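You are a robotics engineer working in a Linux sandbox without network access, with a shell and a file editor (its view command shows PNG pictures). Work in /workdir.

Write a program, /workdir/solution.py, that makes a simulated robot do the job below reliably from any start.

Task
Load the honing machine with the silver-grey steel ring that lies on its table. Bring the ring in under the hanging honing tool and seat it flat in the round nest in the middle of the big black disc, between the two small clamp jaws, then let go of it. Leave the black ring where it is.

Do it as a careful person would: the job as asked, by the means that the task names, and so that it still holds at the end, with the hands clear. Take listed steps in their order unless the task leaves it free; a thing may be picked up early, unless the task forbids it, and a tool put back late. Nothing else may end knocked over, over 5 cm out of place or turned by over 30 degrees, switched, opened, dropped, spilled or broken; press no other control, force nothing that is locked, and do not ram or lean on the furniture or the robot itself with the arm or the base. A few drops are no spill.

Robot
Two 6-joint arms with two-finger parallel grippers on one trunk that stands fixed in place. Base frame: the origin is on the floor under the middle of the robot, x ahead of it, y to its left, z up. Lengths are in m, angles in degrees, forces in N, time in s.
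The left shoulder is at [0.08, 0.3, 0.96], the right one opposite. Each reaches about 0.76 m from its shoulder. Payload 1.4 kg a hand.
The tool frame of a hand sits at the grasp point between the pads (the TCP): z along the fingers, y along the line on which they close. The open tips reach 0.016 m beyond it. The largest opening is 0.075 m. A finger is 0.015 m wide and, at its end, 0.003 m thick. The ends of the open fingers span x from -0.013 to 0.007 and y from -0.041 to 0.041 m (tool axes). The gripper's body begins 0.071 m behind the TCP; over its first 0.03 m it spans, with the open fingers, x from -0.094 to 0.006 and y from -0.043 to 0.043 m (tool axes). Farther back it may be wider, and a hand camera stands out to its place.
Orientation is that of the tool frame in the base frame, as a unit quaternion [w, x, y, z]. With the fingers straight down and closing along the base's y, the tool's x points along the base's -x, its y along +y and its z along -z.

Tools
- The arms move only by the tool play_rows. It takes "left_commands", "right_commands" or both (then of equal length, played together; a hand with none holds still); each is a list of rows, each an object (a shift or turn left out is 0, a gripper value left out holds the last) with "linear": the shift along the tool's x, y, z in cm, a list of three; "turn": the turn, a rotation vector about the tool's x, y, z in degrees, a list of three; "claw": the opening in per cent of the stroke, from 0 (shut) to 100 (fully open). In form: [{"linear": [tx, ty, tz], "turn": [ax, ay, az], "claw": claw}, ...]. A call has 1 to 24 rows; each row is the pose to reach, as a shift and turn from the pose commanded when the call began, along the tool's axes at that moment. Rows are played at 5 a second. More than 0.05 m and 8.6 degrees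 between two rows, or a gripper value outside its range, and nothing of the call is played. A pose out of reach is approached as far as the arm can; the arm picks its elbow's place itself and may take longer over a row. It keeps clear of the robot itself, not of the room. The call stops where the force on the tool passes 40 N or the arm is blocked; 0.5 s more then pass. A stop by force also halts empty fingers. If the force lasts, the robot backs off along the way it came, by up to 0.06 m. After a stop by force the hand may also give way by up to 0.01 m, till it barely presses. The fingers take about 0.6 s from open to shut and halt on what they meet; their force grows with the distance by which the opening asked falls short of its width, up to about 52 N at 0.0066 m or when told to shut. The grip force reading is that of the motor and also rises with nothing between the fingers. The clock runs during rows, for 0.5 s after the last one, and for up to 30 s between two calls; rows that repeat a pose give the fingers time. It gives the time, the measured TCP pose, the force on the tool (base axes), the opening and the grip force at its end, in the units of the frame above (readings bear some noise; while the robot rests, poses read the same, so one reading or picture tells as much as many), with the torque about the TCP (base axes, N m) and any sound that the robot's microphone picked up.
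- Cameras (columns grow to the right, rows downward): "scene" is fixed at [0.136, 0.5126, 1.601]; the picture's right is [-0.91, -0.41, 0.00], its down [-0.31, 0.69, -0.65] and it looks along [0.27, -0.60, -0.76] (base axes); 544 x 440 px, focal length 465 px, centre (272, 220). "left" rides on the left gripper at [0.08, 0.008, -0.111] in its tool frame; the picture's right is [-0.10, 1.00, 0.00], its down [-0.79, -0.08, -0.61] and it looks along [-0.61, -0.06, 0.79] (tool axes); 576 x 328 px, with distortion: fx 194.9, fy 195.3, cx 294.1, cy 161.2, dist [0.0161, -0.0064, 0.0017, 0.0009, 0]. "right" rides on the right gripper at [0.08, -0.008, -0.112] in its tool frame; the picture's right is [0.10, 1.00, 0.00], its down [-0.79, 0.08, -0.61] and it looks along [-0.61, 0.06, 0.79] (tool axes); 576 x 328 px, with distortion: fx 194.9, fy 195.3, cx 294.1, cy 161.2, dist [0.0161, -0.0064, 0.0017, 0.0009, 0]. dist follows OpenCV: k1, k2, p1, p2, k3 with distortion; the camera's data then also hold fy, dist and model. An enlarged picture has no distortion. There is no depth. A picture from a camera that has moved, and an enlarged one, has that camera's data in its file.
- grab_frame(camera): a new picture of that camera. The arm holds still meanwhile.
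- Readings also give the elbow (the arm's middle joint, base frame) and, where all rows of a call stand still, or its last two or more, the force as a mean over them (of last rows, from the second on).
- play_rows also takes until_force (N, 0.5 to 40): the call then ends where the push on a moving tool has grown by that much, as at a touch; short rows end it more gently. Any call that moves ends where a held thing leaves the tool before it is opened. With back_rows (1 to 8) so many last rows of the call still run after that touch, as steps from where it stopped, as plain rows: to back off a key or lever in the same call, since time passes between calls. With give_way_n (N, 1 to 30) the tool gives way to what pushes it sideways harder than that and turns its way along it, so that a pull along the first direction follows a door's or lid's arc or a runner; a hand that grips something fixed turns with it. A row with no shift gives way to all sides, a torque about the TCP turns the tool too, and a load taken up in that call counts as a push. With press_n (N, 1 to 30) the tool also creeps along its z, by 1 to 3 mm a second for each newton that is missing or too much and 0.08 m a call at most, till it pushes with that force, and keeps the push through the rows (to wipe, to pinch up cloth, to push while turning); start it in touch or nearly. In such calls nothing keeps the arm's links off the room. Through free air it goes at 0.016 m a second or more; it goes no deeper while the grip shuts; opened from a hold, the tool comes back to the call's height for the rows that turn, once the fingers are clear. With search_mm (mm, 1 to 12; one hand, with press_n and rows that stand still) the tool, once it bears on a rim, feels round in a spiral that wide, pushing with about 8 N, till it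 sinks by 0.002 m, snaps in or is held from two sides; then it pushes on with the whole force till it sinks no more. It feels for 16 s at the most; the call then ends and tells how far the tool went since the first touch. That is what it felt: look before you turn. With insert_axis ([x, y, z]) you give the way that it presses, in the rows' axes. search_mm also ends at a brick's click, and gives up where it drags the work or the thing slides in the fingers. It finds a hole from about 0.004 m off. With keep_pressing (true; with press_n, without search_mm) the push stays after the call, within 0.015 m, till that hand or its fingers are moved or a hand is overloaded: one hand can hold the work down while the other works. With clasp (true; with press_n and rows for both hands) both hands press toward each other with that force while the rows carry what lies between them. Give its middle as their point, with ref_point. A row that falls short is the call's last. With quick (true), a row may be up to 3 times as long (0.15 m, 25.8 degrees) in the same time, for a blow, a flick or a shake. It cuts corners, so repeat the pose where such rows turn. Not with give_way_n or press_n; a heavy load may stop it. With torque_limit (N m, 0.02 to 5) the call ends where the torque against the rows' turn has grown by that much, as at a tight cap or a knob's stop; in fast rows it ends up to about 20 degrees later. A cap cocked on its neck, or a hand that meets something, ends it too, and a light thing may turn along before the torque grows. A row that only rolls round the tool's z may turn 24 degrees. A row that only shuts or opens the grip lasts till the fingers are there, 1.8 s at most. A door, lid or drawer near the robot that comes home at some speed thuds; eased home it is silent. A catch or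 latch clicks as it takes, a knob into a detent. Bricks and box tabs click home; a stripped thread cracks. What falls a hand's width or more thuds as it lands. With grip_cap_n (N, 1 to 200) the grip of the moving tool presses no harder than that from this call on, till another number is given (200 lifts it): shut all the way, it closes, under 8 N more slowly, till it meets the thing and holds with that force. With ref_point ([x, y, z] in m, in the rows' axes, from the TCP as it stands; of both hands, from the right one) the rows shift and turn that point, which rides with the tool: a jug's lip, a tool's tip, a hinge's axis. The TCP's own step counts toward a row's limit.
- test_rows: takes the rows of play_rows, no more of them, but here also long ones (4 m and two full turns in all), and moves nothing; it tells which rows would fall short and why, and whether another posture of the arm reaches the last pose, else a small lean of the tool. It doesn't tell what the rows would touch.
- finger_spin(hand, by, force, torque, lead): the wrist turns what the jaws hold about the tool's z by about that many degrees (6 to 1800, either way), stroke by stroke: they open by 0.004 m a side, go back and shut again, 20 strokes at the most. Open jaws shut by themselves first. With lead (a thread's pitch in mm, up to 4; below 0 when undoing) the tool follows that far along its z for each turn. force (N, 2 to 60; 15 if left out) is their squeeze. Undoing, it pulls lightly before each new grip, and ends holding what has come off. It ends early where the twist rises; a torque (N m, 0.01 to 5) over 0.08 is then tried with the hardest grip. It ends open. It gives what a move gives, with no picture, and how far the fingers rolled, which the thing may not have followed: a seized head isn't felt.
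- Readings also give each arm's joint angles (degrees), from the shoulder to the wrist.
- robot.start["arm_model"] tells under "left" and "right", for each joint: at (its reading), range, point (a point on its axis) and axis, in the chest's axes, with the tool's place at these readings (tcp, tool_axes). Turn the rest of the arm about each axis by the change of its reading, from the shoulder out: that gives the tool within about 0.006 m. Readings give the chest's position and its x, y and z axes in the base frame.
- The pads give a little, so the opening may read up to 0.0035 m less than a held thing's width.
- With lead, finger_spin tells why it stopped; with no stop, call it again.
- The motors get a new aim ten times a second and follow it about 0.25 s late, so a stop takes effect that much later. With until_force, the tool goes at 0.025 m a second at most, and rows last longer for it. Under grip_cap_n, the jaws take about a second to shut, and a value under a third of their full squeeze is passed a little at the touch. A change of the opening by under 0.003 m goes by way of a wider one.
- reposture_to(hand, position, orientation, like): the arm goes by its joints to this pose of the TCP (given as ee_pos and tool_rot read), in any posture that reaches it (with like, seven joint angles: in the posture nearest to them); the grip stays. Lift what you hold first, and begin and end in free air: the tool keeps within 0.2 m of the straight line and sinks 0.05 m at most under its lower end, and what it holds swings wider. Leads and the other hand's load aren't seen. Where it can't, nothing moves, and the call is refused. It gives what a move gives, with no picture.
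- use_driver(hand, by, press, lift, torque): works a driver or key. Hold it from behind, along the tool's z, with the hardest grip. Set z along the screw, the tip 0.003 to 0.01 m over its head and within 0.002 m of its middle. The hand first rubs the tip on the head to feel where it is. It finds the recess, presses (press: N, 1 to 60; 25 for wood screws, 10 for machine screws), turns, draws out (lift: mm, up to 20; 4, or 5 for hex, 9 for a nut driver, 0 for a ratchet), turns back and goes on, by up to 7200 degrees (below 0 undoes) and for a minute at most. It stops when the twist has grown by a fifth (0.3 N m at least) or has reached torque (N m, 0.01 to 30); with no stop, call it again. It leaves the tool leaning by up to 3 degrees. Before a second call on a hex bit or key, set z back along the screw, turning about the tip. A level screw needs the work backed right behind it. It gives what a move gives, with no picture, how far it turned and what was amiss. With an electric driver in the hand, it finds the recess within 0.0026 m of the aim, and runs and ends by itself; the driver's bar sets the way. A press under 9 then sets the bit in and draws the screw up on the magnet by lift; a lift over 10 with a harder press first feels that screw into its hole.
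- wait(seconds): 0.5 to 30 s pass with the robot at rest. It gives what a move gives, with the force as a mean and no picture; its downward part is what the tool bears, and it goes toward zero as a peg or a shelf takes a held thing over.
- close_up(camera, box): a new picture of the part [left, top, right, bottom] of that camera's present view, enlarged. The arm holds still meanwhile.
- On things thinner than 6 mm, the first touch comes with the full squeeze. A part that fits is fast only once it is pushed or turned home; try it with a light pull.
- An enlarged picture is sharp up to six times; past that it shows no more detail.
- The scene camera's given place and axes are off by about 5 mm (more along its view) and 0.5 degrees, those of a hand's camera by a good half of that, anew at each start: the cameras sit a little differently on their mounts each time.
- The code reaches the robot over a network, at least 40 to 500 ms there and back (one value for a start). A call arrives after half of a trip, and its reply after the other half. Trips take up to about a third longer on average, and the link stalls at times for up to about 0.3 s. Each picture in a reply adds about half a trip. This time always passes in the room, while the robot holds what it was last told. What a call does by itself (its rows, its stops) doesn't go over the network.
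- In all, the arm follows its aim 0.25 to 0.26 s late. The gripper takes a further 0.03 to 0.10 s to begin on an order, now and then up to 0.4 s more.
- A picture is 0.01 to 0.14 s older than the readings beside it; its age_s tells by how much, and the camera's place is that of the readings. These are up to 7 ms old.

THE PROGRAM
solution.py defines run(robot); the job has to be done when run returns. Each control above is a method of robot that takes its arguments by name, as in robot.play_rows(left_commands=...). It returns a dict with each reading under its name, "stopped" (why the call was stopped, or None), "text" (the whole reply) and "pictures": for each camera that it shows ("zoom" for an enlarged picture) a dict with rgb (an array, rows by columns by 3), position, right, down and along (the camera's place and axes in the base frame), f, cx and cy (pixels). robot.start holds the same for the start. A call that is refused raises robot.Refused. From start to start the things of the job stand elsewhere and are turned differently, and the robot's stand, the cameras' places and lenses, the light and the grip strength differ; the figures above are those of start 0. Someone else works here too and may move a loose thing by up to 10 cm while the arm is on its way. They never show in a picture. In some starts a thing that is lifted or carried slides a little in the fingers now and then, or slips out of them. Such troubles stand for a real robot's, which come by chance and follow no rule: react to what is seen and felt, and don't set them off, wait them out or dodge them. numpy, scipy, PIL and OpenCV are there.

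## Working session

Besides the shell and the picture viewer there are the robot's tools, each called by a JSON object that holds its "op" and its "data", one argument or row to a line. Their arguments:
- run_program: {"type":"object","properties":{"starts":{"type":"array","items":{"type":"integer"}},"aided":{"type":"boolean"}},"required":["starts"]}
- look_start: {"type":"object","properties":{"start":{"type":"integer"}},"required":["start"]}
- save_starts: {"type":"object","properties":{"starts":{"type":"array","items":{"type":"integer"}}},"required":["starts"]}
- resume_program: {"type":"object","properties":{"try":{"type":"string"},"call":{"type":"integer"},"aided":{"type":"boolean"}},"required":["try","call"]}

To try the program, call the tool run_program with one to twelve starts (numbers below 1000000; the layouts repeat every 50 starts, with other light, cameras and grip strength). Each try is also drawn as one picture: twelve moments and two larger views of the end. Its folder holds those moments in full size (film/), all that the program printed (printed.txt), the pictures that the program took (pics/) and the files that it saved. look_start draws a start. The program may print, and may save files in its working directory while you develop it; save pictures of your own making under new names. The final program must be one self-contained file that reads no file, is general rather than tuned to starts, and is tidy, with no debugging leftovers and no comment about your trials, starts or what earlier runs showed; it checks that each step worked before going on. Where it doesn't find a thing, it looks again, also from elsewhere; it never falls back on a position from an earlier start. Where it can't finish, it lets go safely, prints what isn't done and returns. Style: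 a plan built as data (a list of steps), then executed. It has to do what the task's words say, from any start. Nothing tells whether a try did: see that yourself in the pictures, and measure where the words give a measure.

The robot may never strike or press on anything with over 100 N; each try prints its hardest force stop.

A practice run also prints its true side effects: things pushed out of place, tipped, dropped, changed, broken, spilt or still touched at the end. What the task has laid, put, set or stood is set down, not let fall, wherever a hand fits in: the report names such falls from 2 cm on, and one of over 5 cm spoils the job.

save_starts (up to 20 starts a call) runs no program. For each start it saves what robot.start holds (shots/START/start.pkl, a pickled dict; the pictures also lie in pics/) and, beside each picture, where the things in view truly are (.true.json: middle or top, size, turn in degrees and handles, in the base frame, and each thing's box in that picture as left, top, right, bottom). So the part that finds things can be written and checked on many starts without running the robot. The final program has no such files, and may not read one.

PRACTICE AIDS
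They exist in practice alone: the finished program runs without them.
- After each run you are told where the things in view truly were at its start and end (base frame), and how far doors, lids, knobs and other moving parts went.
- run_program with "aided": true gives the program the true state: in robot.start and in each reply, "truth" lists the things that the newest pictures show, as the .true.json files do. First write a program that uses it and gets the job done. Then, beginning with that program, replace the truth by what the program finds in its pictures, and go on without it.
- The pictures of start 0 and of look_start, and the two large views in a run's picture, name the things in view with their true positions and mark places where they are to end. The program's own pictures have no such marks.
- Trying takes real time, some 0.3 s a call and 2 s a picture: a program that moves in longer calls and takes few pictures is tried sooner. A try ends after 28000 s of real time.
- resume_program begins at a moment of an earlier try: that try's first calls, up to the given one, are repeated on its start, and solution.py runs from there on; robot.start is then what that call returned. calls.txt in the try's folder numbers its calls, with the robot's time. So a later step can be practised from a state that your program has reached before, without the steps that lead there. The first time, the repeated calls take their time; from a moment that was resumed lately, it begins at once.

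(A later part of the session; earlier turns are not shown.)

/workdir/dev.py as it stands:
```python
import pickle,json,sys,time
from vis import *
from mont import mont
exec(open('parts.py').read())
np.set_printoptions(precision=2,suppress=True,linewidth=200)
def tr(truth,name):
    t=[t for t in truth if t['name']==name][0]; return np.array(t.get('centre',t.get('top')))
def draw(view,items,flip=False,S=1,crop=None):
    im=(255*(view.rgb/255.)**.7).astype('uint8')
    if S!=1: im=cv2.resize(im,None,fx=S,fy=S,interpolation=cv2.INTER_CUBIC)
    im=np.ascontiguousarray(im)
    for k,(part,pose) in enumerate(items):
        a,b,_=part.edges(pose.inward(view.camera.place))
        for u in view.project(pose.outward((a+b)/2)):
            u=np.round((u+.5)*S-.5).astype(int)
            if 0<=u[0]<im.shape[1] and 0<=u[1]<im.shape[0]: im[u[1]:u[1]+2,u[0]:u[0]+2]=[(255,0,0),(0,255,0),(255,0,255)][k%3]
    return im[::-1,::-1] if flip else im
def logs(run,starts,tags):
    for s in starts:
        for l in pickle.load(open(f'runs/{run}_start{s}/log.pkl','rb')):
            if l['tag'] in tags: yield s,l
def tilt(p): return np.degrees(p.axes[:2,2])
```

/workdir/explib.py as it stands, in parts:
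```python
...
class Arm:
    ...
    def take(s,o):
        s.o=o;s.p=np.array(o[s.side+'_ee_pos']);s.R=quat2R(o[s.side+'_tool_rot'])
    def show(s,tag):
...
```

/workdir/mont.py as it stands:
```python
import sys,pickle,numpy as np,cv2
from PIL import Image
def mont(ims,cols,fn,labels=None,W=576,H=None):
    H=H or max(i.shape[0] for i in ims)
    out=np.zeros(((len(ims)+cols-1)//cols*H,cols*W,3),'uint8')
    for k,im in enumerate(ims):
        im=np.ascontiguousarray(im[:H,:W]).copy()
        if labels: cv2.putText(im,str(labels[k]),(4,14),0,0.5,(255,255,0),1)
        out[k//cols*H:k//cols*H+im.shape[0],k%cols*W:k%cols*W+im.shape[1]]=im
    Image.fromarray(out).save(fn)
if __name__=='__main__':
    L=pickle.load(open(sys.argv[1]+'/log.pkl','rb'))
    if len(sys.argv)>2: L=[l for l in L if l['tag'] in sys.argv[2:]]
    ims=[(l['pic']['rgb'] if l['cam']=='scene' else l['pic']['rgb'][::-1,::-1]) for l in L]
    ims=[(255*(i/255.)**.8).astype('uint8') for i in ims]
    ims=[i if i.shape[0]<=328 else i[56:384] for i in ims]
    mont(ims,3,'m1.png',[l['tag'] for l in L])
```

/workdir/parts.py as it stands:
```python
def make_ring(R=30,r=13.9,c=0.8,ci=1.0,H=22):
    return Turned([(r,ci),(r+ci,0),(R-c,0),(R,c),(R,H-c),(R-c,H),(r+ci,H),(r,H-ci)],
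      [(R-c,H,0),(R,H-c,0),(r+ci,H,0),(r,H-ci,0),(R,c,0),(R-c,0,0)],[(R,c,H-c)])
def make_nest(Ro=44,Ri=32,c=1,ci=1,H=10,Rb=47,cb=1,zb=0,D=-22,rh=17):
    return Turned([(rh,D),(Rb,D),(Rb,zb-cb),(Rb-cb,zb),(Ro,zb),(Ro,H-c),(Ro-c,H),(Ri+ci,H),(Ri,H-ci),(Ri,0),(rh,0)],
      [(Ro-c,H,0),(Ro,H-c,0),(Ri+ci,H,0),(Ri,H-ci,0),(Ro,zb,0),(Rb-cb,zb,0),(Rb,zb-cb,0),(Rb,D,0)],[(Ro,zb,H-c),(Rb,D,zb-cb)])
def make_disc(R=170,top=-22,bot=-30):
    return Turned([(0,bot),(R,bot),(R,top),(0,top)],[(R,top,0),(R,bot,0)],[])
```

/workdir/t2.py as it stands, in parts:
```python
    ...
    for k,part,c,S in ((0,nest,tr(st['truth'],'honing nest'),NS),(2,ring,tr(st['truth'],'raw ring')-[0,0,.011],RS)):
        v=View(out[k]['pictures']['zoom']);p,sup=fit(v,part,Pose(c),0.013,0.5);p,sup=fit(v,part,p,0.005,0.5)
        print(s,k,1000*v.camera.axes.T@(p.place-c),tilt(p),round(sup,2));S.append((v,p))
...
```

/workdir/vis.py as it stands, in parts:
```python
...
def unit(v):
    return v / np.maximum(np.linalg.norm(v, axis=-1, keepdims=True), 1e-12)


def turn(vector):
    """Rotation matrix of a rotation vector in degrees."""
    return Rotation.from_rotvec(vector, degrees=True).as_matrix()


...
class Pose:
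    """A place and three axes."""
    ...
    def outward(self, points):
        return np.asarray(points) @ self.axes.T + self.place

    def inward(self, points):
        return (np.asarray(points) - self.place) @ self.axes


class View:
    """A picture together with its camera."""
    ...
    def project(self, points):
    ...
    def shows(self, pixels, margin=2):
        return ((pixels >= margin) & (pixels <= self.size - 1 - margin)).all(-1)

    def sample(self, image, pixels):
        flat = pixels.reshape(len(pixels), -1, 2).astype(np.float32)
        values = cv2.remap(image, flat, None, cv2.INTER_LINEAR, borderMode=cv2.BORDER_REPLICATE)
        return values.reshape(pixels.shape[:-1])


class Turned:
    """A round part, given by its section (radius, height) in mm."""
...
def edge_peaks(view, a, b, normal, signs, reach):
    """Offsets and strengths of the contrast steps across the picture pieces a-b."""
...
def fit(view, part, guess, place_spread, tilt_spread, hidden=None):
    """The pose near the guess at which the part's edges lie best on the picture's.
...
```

View /workdir/m1.png

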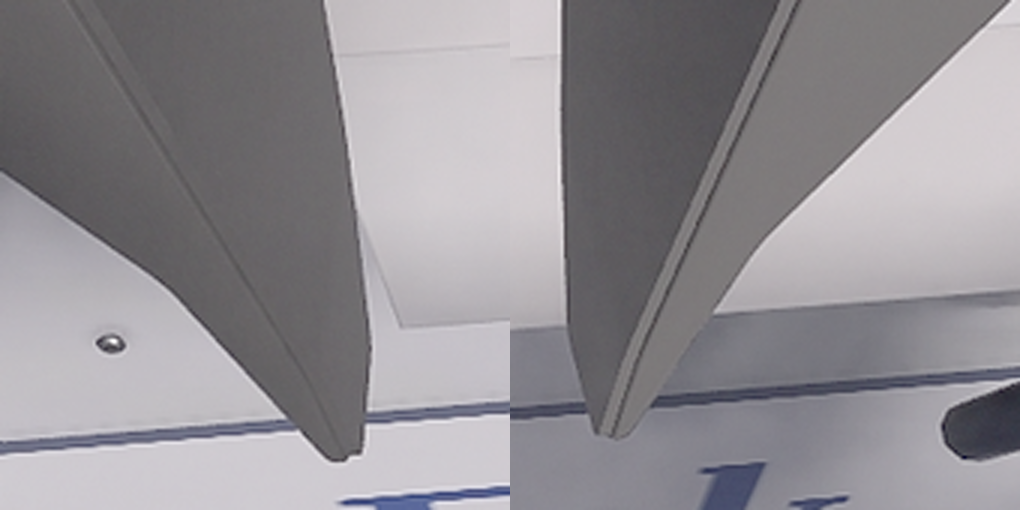

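```bash
cd /workdir; cat >> vis.py <<'EOF'


class Fingers:
    """The outline of the open fingers, as the hand's camera sees it, in the tool frame."""

    def __init__(self, opening, outline):
        starts, ends = [], []
        for a, b in zip(outline[:-1], outline[1:]):
            line = np.linspace(a, b, int(np.linalg.norm(np.subtract(a, b)) / 2.5) + 2) / 1000 + [0, opening / 2, 0]
            starts += [line[:-1], line[1:] * [1, -1, 1]]
            ends += [line[1:], line[:-1] * [1, -1, 1]]
        self.starts, self.ends = np.vstack(starts), np.vstack(ends)

    def edges(self, eye):
        return self.starts, self.ends, np.zeros(len(self.starts))
EOF
cat > t4.py <<'EOF'
from dev import *
from scipy.optimize import least_squares
O=np.array([(-20,0,-0.5),(-9.5,0,11.8),(-3,0,16.3),(5.5,0,16.3),(6,3,16),(6,7.5,-12),(6,14.5,-28)],float)
V=[]
for s,l in logs('008',(0,3,5,10,15,27),('tips',)):
    v=View(l['pic']); T=Pose(l['p'],l['R']);V.append([s,v,T,T])
for it in range(4):
    fing=Fingers(0.075,O);obs=[]
    for e in V:
        s,v,T,_=e; p,sup=fit(v,fing,T,0.003,0.3); e[3]=p
        print(s,1000*T.inward(p.place),round(sup,2),end=' | ')
        for k in range(len(O)-1):
            for sg in (1,-1):
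                n=int(np.linalg.norm(O[k]-O[k+1])/2)+1;t=np.linspace(0,1,n+1)[:,None]
                L=((O[k]*(1-t)+O[k+1]*t)/1000+[0,.0375,0])*[1,sg,1];u=v.project(p.outward(L));nn=unit(u[1:]-u[:-1])[:,::-1]*[-1,1]
                off,st=edge_peaks(v,u[:-1],u[1:],nn,np.zeros(n),6)
                for i in range(n):
                    if st[i,0]>.6 and v.shows(u[i]): obs.append((len([1 for x in V[:V.index(e)]]),k,sg,(t[i,0]+t[i+1,0])/2,(u[i]+u[i+1])/2+nn[i]*off[i,0],nn[i]))
    print()
    def res(x):
        Oo=O+x[:21].reshape(7,3);sh=x[21:].reshape(-1,6);r=[]
        P=[e[3]@Pose(d[:3]/1000,turn(d[3:]*.1)) for e,d in zip(V,sh)]
        for j in range(len(V)):
            ob=[o for o in obs if o[0]==j];k=np.array([o[1] for o in ob]);t=np.array([o[3] for o in ob])[:,None]
            X=((Oo[k]*(1-t)+Oo[k+1]*t)/1000+[0,.0375,0]);X[:,1]*=[o[2] for o in ob]
            r.append(((V[j][1].project(P[j].outward(X))-np.array([o[4] for o in ob]))*np.array([o[5] for o in ob])).sum(1))
        return np.r_[np.concatenate(r),x[:21]*.5,Oo[:4,1]*20,(Oo[3]-[5.5,0,16])*10,x[21:]*.3]
    r=least_squares(res,np.zeros(21+6*len(V)),loss='soft_l1',f_scale=.7);O=O+r.x[:21].reshape(7,3);print(O.round(1).tolist(),np.median(abs(r.fun[:len(obs)])))
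fing=Fingers(0.075,O);A=[]
for s in range(30):
    d=pickle.load(open(f'shots/{s}/start.pkl','rb'))
    for side in ('left','right'):
        q=d[side+'_tool_rot'];T=Pose(d[side+'_ee_pos'],Rotation.from_quat(q,scalar_first=True).as_matrix())
        p,sup=fit(View(d['pictures'][side]),fing,T,0.003,0.3);A.append([*(1000*T.inward(p.place)),sup])
        if s in (0,3,5,10,15,27): print(s,side,np.array(A[-1]))
A=np.array(A);print(A.mean(0),A.std(0),A.min(0),A.max(0))
ims=[draw(v,[(fing,p)],True) for s,v,T,p in V];mont(ims,3,'m1.png')
EOF
python3 t4.py
```

```text
0 [ 1.19  0.49 -1.84] 0.84 | 3 [-2.22  0.3   0.38] 0.85 | 5 [-2.55 -3.07  2.54] 0.82 | 10 [-2.11 -0.4  -1.55] 0.82 | 15 [-1.1   1.02 -0.05] 0.81 | 27 [0.21 4.93 3.58] 0.83 | 
[[-19.9, 0.0, -0.6], [-9.1, -0.0, 11.8], [-4.4, 0.0, 16.2], [5.5, 0.0, 16.0], [6.1, 2.6, 16.2], [5.8, 7.6, -11.1], [6.0, 14.4, -28.0]] 0.06785008256109376
0 [ 1.17  0.5  -1.77] 0.91 | 3 [-2.24  0.3   0.44] 0.92 | 5 [-2.56 -3.07  2.58] 0.89 | 10 [-2.13 -0.4  -1.49] 0.9 | 15 [-1.15  1.03  0.04] 0.88 | 27 [0.18 4.93 3.64] 0.89 | 
[[-19.8, 0.0, -0.7], [-9.1, -0.0, 11.6], [-4.6, 0.0, 16.2], [5.5, 0.0, 16.0], [6.2, 2.6, 16.2], [5.8, 7.7, -10.8], [6.0, 14.6, -28.0]] 0.050113955237113386
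0 [ 1.09  0.5  -1.8 ] 0.91 | 3 [-2.33  0.31  0.41] 0.92 | 5 [-2.65 -3.08  2.56] 0.89 | 10 [-2.21 -0.41 -1.52] 0.9 | 15 [-1.24  1.03  0.01] 0.88 | 27 [0.09 4.93 3.61] 0.89 | 
[[-19.8, 0.0, -0.7], [-9.2, -0.0, 11.4], [-4.7, 0.0, 16.2], [5.5, 0.0, 16.0], [6.2, 2.6, 16.3], [5.8, 7.7, -10.7], [6.0, 14.7, -27.9]] 0.04829158634536179
0 [ 1.04  0.5  -1.8 ] 0.91 | 3 [-2.38  0.31  0.42] 0.92 | 5 [-2.7  -3.08  2.56] 0.89 | 10 [-2.26 -0.41 -1.52] 0.9 | 15 [-1.29  1.04  0.02] 0.89 | 27 [0.04 4.93 3.62] 0.89 | 
[[-19.7, 0.0, -0.7], [-9.3, -0.0, 11.3], [-4.7, 0.0, 16.2], [5.5, 0.0, 16.0], [6.3, 2.6, 16.3], [5.8, 7.7, -10.7], [5.9, 14.7, -27.9]] 0.04868672175362854
0 left [ 0.83 -2.7  -2.84  0.8 ]
0 right [ 0.96  0.66 -2.44  0.91]
3 left [ 2.37 -1.57 -2.79  0.88]
3 right [-2.47  0.61 -0.12  0.91]
5 left [-2.75 -2.76  2.03  0.89]
5 right [-0.5   2.15 -3.39  0.92]
10 left [-2.33 -0.51 -2.23  0.89]
10 right [-1.16 -1.2  -5.6   0.91]
15 left [-3.75 -2.72  2.47  0.84]
15 right [-1.43  0.89 -0.26  0.89]
27 left [-0.05  4.8   3.19  0.87]
27 right [-5.55  0.64 -0.23  0.9 ]
[-0.49  0.2  -1.62  0.88] [2.74 2.11 2.66 0.03] [-5.81 -5.81 -7.29  0.79] [5.65 4.8  4.51 0.92]
```

View /workdir/m1.png

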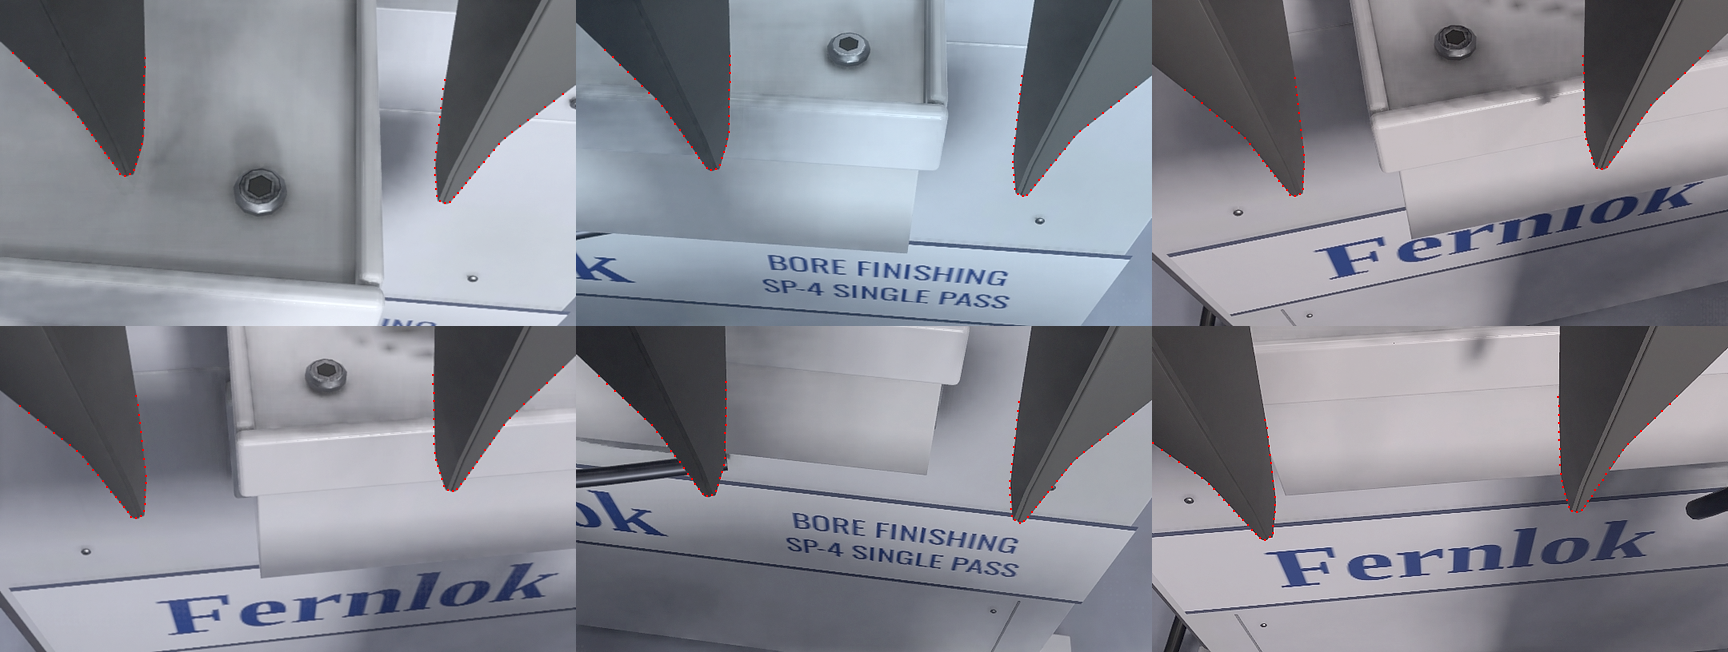

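```bash
cd /workdir; cat > parts.py <<'EOF'
RING = Turned(section=[(13.9, 1), (15, 0), (29.2, 0), (30, 0.9), (30, 21.1), (29.2, 22), (15, 22), (13.9, 21)],
              circles=[(29.25, 22, 0), (30, 21.15, 0), (14.9, 22, 0), (13.9, 20.9, 0), (30, 0.9, 0), (29.15, 0, 0)],
              walls=[(30, 1, 21)])
NEST = Turned(section=[(17, -18), (47, -18), (47, -1), (46, 0), (44, 0), (44, 9), (43, 10), (33.4, 10), (32, 8.5),
                       (32, 0), (17, 0)],
              circles=[(42.9, 10, 0), (43.9, 9, 0), (33.35, 10, 0), (31.85, 8.5, 0), (31.85, 0, 0), (43.9, 0, 0), (46, 0, 0),
                       (47, -1, 0), (47, -18, 0)],
              walls=[(43.9, 0, 9), (47, -18, -1)])
FINGER_OUTLINE = [(-19.7, 0, -0.7), (-9.3, 0, 11.3), (-4.7, 0, 16.2), (5.5, 0, 16), (6.3, 2.6, 16.3), (5.8, 7.7, -10.7),
                  (5.9, 14.7, -27.9)]
EOF
cat > t5.py <<'EOF'
from dev import *
ims=[]
for s,z in ((5,-0.02),(10,-0.02),(3,-0.02)):
    L=pickle.load(open(f'runs/008_start{s}/log.pkl','rb'));l=[l for l in L if l['tag']=='snest'][0]
    v=View(l['pic']);c=tr(l['truth'],'honing nest');p,sup=fit(v,NEST,Pose(c),0.013,0.5);p,sup=fit(v,NEST,p,0.005,0.5);print(sup,1000*(p.place-c))
    v=View(pickle.load(open(f'shots/{s}/start.pkl','rb'))['pictures']['scene'])
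    y,x=np.meshgrid(np.arange(0.32,-0.32,-0.001),np.arange(0.15,-0.32,-0.001))
    uv=v.project(p.outward(np.stack([x,y,0*x+z],-1))).astype('float32')
    im=cv2.remap((255*(v.rgb/255.)**.6).astype('uint8'),uv,None,cv2.INTER_CUBIC)
    for g in np.arange(-0.3,0.31,0.05):
        im[::4,int(round((0.32-g)*1000))]=(255,0,0)
        if g<0.15: im[int(round((0.15-g)*1000)),::4]=(255,0,0)
    cv2.circle(im,(320,150),170,(0,255,0),1)
    ims.append(im)
mont(ims,3,'m1.png',W=640)
EOF
python3 t5.py
```

```text
0.5856361283723953 [-3.01 -4.34 -5.59]
0.734879697212795 [ 6.15 -9.12  4.77]
0.5549282157779338 [  4.77  -7.78 -13.63]
```

View /workdir/m1.png

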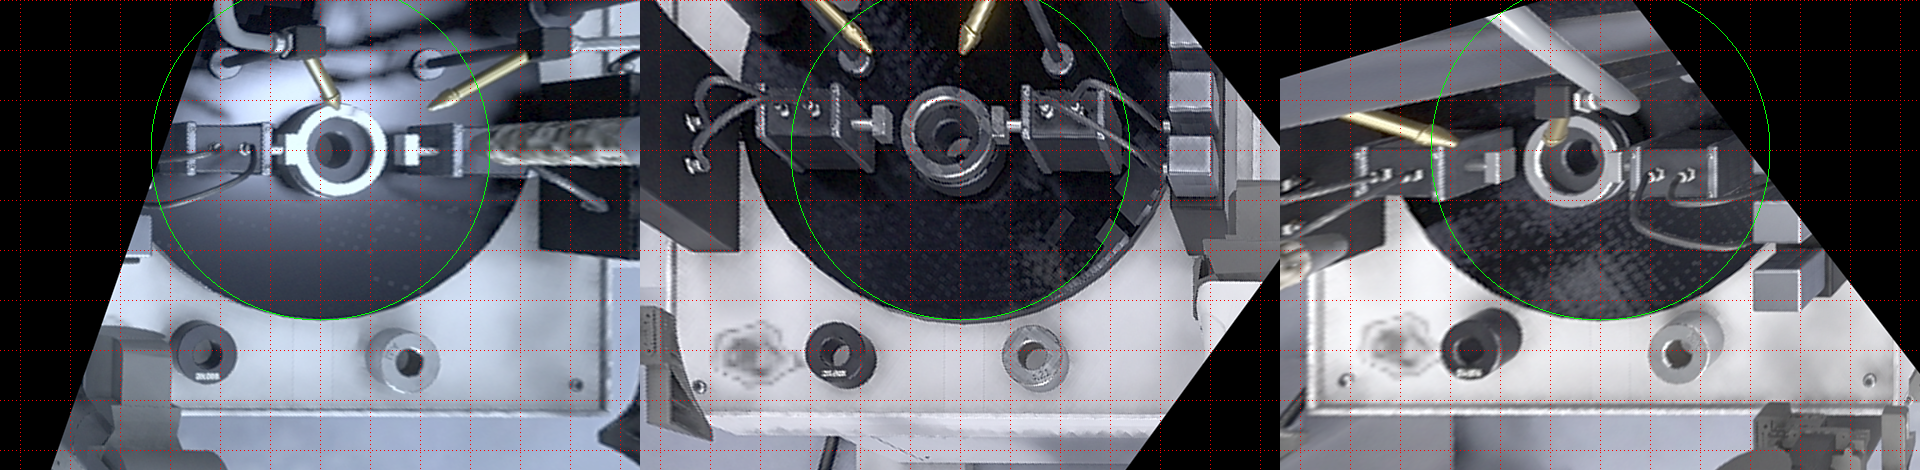

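```bash
cd /workdir; cat >> vis.py <<'EOF'


def circle_votes(view, frame, area, circles):
    """Likely centres of a set of level circles, best first, as (score, x, y) in the frame.

    A circle is (radius, height, shift along x, dark inside, first and last angle).
    """
    cell = 0.002
    pad = int(max(c[0] + abs(c[2]) for c in circles) / cell) + 3
    xs, ys = (np.arange(round(lo / cell) - pad, round(hi / cell) + pad + 1) * cell for lo, hi in area)
    x, y = np.meshgrid(xs, ys, indexing="ij")
    total = np.zeros(x.shape, np.float32)
    for radius, height, shift, dark_inside, arc in circles:
        pixels = view.project(frame.outward(np.stack([x, y, np.full_like(x, height)], -1)))
        flat = cv2.GaussianBlur(view.sample(view.tone, pixels), (0, 0), 0.8)
        gx, gy = (g * view.shows(pixels) for g in np.gradient(flat))
        power = gx ** 2 + gy ** 2 + 0.02 ** 2
        angle = np.radians(np.linspace(*arc, 360))
        if dark_inside:
            pairs = [(gx / np.sqrt(power), np.cos(angle)), (gy / np.sqrt(power), np.sin(angle))]
        else:
            pairs = [((gx ** 2 - gy ** 2) / power, np.cos(2 * angle)), (2 * gx * gy / power, np.sin(2 * angle))]
        cells = np.round(pad + np.array([shift + radius * np.cos(angle), radius * np.sin(angle)]) / cell).astype(int)
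        for field, weights in pairs:
            kernel = np.zeros((2 * pad + 1, 2 * pad + 1), np.float32)
            np.add.at(kernel, tuple(cells), weights / len(angle) / len(circles))
            total += cv2.filter2D(field.astype(np.float32), -1, kernel)
    inner = np.s_[pad:-pad, pad:-pad]
    total, x, y = total[inner], x[inner], y[inner]
    peaks = total == cv2.dilate(total, np.ones((15, 15), np.uint8))
    return sorted(zip(total[peaks], x[peaks], y[peaks]), reverse=True)
EOF
cat >> parts.py <<'EOF'
FULL = (0, 360)
NEST_CIRCLES = [(0.22, -0.023, 0.05, True, (115, 245)), (0.044, 0.010, 0, False, FULL), (0.033, 0.010, 0, False, FULL)]
def ring_circles(floor):
    return [(0.0143, floor + 0.022, 0, True, FULL), (0.0297, floor + 0.022, 0, False, FULL), (0.03, floor, 0, False, FULL)]
def shade(view,pose,nest):
    a=np.linspace(0,2*np.pi,40)
    top=pose.outward(np.c_[.022*np.cos(a),.022*np.sin(a),0*a+.022])
    ys=np.linspace(-.25,.25,40); strip=nest.outward(np.c_[0*ys-.225,ys,0*ys-.03]); u=view.project(strip); u=u[view.shows(u)]
    return np.median(view.sample(view.grey,view.project(top)))/np.percentile(view.sample(view.grey,u),70)
EOF
cat > t6.py <<'EOF'
from dev import *
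for s in range(30):
    d=pickle.load(open(f'shots/{s}/start.pkl','rb'));T=json.load(open(f'shots/{s}/pics/000_scene.true.json'))['things']
    v=View(d['pictures']['scene']);n=tr(T,'honing nest');r=tr(T,'raw ring');t=time.time()
    c=circle_votes(v,Pose([0,0,.89]),((.45,.95),(-.35,.35)),NEST_CIRCLES)
    p,sup=fit(v,NEST,Pose([c[0][1],c[0][2],.89]),0.004,0.3)
    c2=circle_votes(v,p,((-.27,0),(-.28,.28)),ring_circles(-.03))
    o=[]
    for sc,x,y in c2[:4]:
        q,su=fit(v,RING,p@Pose([x,y,-.03]),0.003,0.3); e=np.linalg.norm(p.inward(q.place)[:2]-(r-n)[:2])
        o.append(f"{'*' if e<.015 else ''}{sc:.2f}/{su:.2f}/{shade(v,q,p):.2f}")
    print(s,f'{c[0][0]:.2f} {c[1][0]:.2f} sup {sup:.2f}',(1000*(p.place-n)).round(),*o,round(time.time()-t,1))
for s,l in logs('008',(0,3,5,10,15,27),('survey',)):
    v=View(l['pic']);n=tr(l['truth'],'honing nest');r=tr(l['truth'],'raw ring')
    sups=[]
    for k in range(5):
        p,sup=fit(v,NEST,Pose(n+np.random.default_rng(k).normal(size=3)*.01),0.018,3);sups.append((round(sup,2),(1000*(p.place-n)).round().tolist()))
    print(s,sups)
    p=[x for x in pickle.load(open('F.pkl','rb')) if x[:2]==(s,'surveyn')][0][3]
    c2=circle_votes(v,p,((-.27,0),(-.28,.28)),ring_circles(-.03));o=[]
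    for sc,x,y in c2[:5]:
        q,su=fit(v,RING,p@Pose([x,y,-.03]),0.003,1); e=np.linalg.norm(p.inward(q.place)[:2]-(r-n)[:2])
        o.append(f"{'*' if e<.025 else ''}{sc:.2f}/{su:.2f}/{shade(v,q,p):.2f}/{1000*p.inward(q.place)[2]:.0f}")
    print('   ',*o)
EOF
python3 t6.py
```

```text
0 0.89 0.36 sup 0.67 [-6.  1.  0.] *0.76/0.73/0.80 0.44/0.55/0.13 0.33/0.47/0.08 0.30/0.39/0.29 0.5
1 0.83 0.30 sup 0.53 [ 2.  9. -2.] 0.69/0.66/0.44 0.66/0.50/0.24 *0.57/0.60/0.67 0.41/0.37/0.18 0.5
2 0.92 0.33 sup 0.68 [ 11. -15.   3.] *0.81/0.77/1.38 0.55/0.51/0.22 0.53/0.55/0.29 0.35/0.47/0.06 0.5
3 0.77 0.33 sup 0.57 [  7. -14.  -7.] 0.71/0.62/0.15 *0.68/0.69/0.58 0.54/0.46/0.22 0.42/0.46/0.22 0.5
4 0.86 0.32 sup 0.69 [ 2. -3. -3.] 0.85/0.80/0.28 *0.64/0.72/0.51 0.59/0.47/0.09 0.38/0.39/0.12 0.5
5 0.86 0.33 sup 0.60 [-3. -1. -0.] *0.74/0.71/0.77 0.71/0.46/0.46 0.70/0.70/0.30 0.42/0.40/0.24 0.5
6 0.78 0.36 sup 0.67 [7. 8. 0.] *0.78/0.72/0.85 0.43/0.63/0.15 0.34/0.40/0.79 0.33/0.41/0.04 0.5
7 0.86 0.31 sup 0.63 [-7. -2.  2.] *0.70/0.66/0.90 0.69/0.46/0.28 0.64/0.74/0.20 0.47/0.38/0.87 0.5
8 0.69 0.36 sup 0.64 [12.  2.  4.] *0.56/0.62/1.08 0.36/0.46/0.21 0.32/0.37/0.04 0.31/0.33/0.53 0.5
9 0.72 0.38 sup 0.59 [5. 5. 3.] *0.73/0.64/0.99 0.51/0.52/0.15 0.38/0.42/0.20 0.37/0.37/0.14 0.5
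10 0.87 0.40 sup 0.62 [ 7. -9.  4.] *0.77/0.73/0.55 0.60/0.77/0.18 0.53/0.45/0.85 0.45/0.41/0.48 0.5
11 0.94 0.34 sup 0.67 [ 2. -3.  0.] *0.80/0.73/1.10 0.43/0.56/0.17 0.41/0.45/0.07 0.31/0.35/0.08 0.5
12 0.90 0.35 sup 0.60 [ 2. -7.  6.] *0.83/0.75/1.28 0.57/0.55/0.20 0.43/0.36/0.28 0.37/0.32/0.06 0.5
13 0.71 0.32 sup 0.62 [-2.  3.  7.] 0.71/0.73/0.13 *0.62/0.70/0.57 0.53/0.46/0.19 0.46/0.47/0.21 0.5
14 0.83 0.35 sup 0.65 [11. -7.  5.] *0.80/0.73/1.17 0.54/0.56/0.19 0.42/0.44/0.35 0.37/0.39/0.08 0.5
15 0.76 0.42 sup 0.59 [16.  1. -3.] *0.68/0.66/1.32 0.45/0.59/0.19 0.38/0.34/0.14 0.37/0.39/0.16 0.5
16 0.92 0.36 sup 0.62 [ 5. -2.  7.] *0.85/0.76/1.25 0.59/0.54/0.19 0.36/0.30/0.26 0.35/0.37/0.06 0.6
17 0.83 0.34 sup 0.68 [ 0.  0. -0.] *0.80/0.76/1.29 0.58/0.53/0.21 0.36/0.44/0.08 0.36/0.38/0.74 0.5
18 0.74 0.35 sup 0.68 [-3.  3. -3.] *0.71/0.71/1.09 0.46/0.49/0.19 0.35/0.40/0.28 0.34/0.36/0.71 0.5
19 0.78 0.46 sup 0.62 [2. 9. 2.] *0.72/0.64/0.50 0.57/0.49/0.85 0.56/0.69/0.16 0.54/0.67/0.13 0.5
20 0.88 0.32 sup 0.60 [-7. -2.  1.] *0.71/0.67/0.46 0.60/0.69/0.12 0.48/0.38/0.79 0.47/0.52/0.13 0.5
21 0.89 0.31 sup 0.66 [-6.  9. -1.] *0.78/0.69/1.00 0.63/0.45/0.38 0.56/0.60/0.16 0.39/0.44/0.33 0.5
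22 0.74 0.32 sup 0.65 [-12.   8.  -2.] *0.80/0.72/1.25 0.50/0.50/0.18 0.39/0.43/0.05 0.34/0.33/0.69 0.5
23 0.81 0.35 sup 0.59 [-3.  5.  6.] *0.82/0.71/1.21 0.59/0.53/0.17 0.38/0.38/0.07 0.33/0.31/0.06 0.6
24 0.90 0.35 sup 0.62 [ 2. -7.  4.] *0.76/0.71/0.48 0.57/0.75/0.12 0.54/0.40/0.38 0.51/0.44/0.80 0.6
25 0.89 0.37 sup 0.65 [ 1. -2.  1.] *0.68/0.71/0.68 0.59/0.46/0.33 0.45/0.44/0.30 0.33/0.45/0.17 0.6
26 0.84 0.40 sup 0.66 [-4.  2. -7.] 0.75/0.77/0.28 0.68/0.52/0.33 *0.67/0.70/0.60 0.41/0.43/0.30 0.6
27 0.80 0.32 sup 0.67 [-9. -1.  3.] *0.83/0.77/1.13 0.52/0.57/0.16 0.35/0.39/0.06 0.32/0.35/0.88 0.6
28 0.78 0.35 sup 0.66 [6. 2. 1.] *0.82/0.75/1.30 0.54/0.48/0.27 0.43/0.37/0.15 0.43/0.29/0.30 0.5
29 0.74 0.33 sup 0.64 [-5. -8. -5.] *0.62/0.64/0.48 0.53/0.73/0.11 0.52/0.49/0.38 0.44/0.56/0.11 0.5
0 [(0.54, [29.0, 16.0, -13.0]), (0.59, [1.0, 6.0, -16.0]), (0.59, [1.0, 6.0, -17.0]), (0.6, [1.0, 6.0, -17.0]), (0.6, [1.0, 6.0, -16.0])]
    0.77/0.75/0.12/-33 *0.71/0.64/0.36/-30 0.45/0.34/0.87/-25 0.34/0.40/0.88/-30 0.32/0.42/0.06/-30
3 [(0.6, [6.0, -1.0, -28.0]), (0.6, [5.0, -1.0, -28.0]), (0.54, [27.0, 7.0, -22.0]), (0.56, [9.0, -16.0, -19.0]), (0.6, [5.0, -1.0, -28.0])]
    0.76/0.74/0.12/-32 *0.66/0.70/0.33/-29 0.47/0.32/0.87/-26 0.33/0.39/0.06/-30 0.32/0.35/0.16/-30
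5 [(0.61, [12.0, -5.0, 2.0]), (0.61, [12.0, -5.0, 2.0]), (0.61, [12.0, -5.0, 2.0]), (0.55, [26.0, -17.0, 5.0]), (0.57, [-40.0, -2.0, 19.0])]
    0.70/0.73/0.14/-31 *0.65/0.65/0.55/-29 0.33/0.34/0.04/-31 0.28/0.37/0.33/-32 0.28/0.30/0.02/-28
10 [(0.59, [23.0, 11.0, -26.0]), (0.59, [23.0, 11.0, -26.0]), (0.53, [41.0, 6.0, -18.0]), (0.51, [12.0, -31.0, 4.0]), (0.55, [-5.0, 11.0, -14.0])]
    *0.69/0.67/0.52/-29 0.66/0.68/0.17/-32 0.32/0.21/1.01/-37 0.31/0.29/0.02/-30 0.30/0.41/0.13/-29
15 [(0.59, [12.0, 3.0, -4.0]), (0.6, [12.0, 3.0, -4.0]), (0.59, [12.0, 3.0, -4.0]), (0.55, [19.0, -11.0, 3.0]), (0.59, [11.0, 3.0, -4.0])]
    0.76/0.76/0.10/-32 *0.71/0.66/0.35/-31 0.40/0.35/0.88/-30 0.32/0.24/0.23/-25 0.29/0.41/0.06/-28
27 [(0.62, [5.0, 4.0, -14.0]), (0.61, [5.0, 4.0, -14.0]), (0.61, [5.0, 4.0, -14.0]), (0.62, [6.0, 4.0, -14.0]), (0.62, [4.0, 4.0, -14.0])]
    0.72/0.74/0.16/-31 *0.68/0.73/0.45/-29 0.32/0.25/0.19/-26 0.29/0.31/0.03/-29 0.29/0.42/0.04/-33
```

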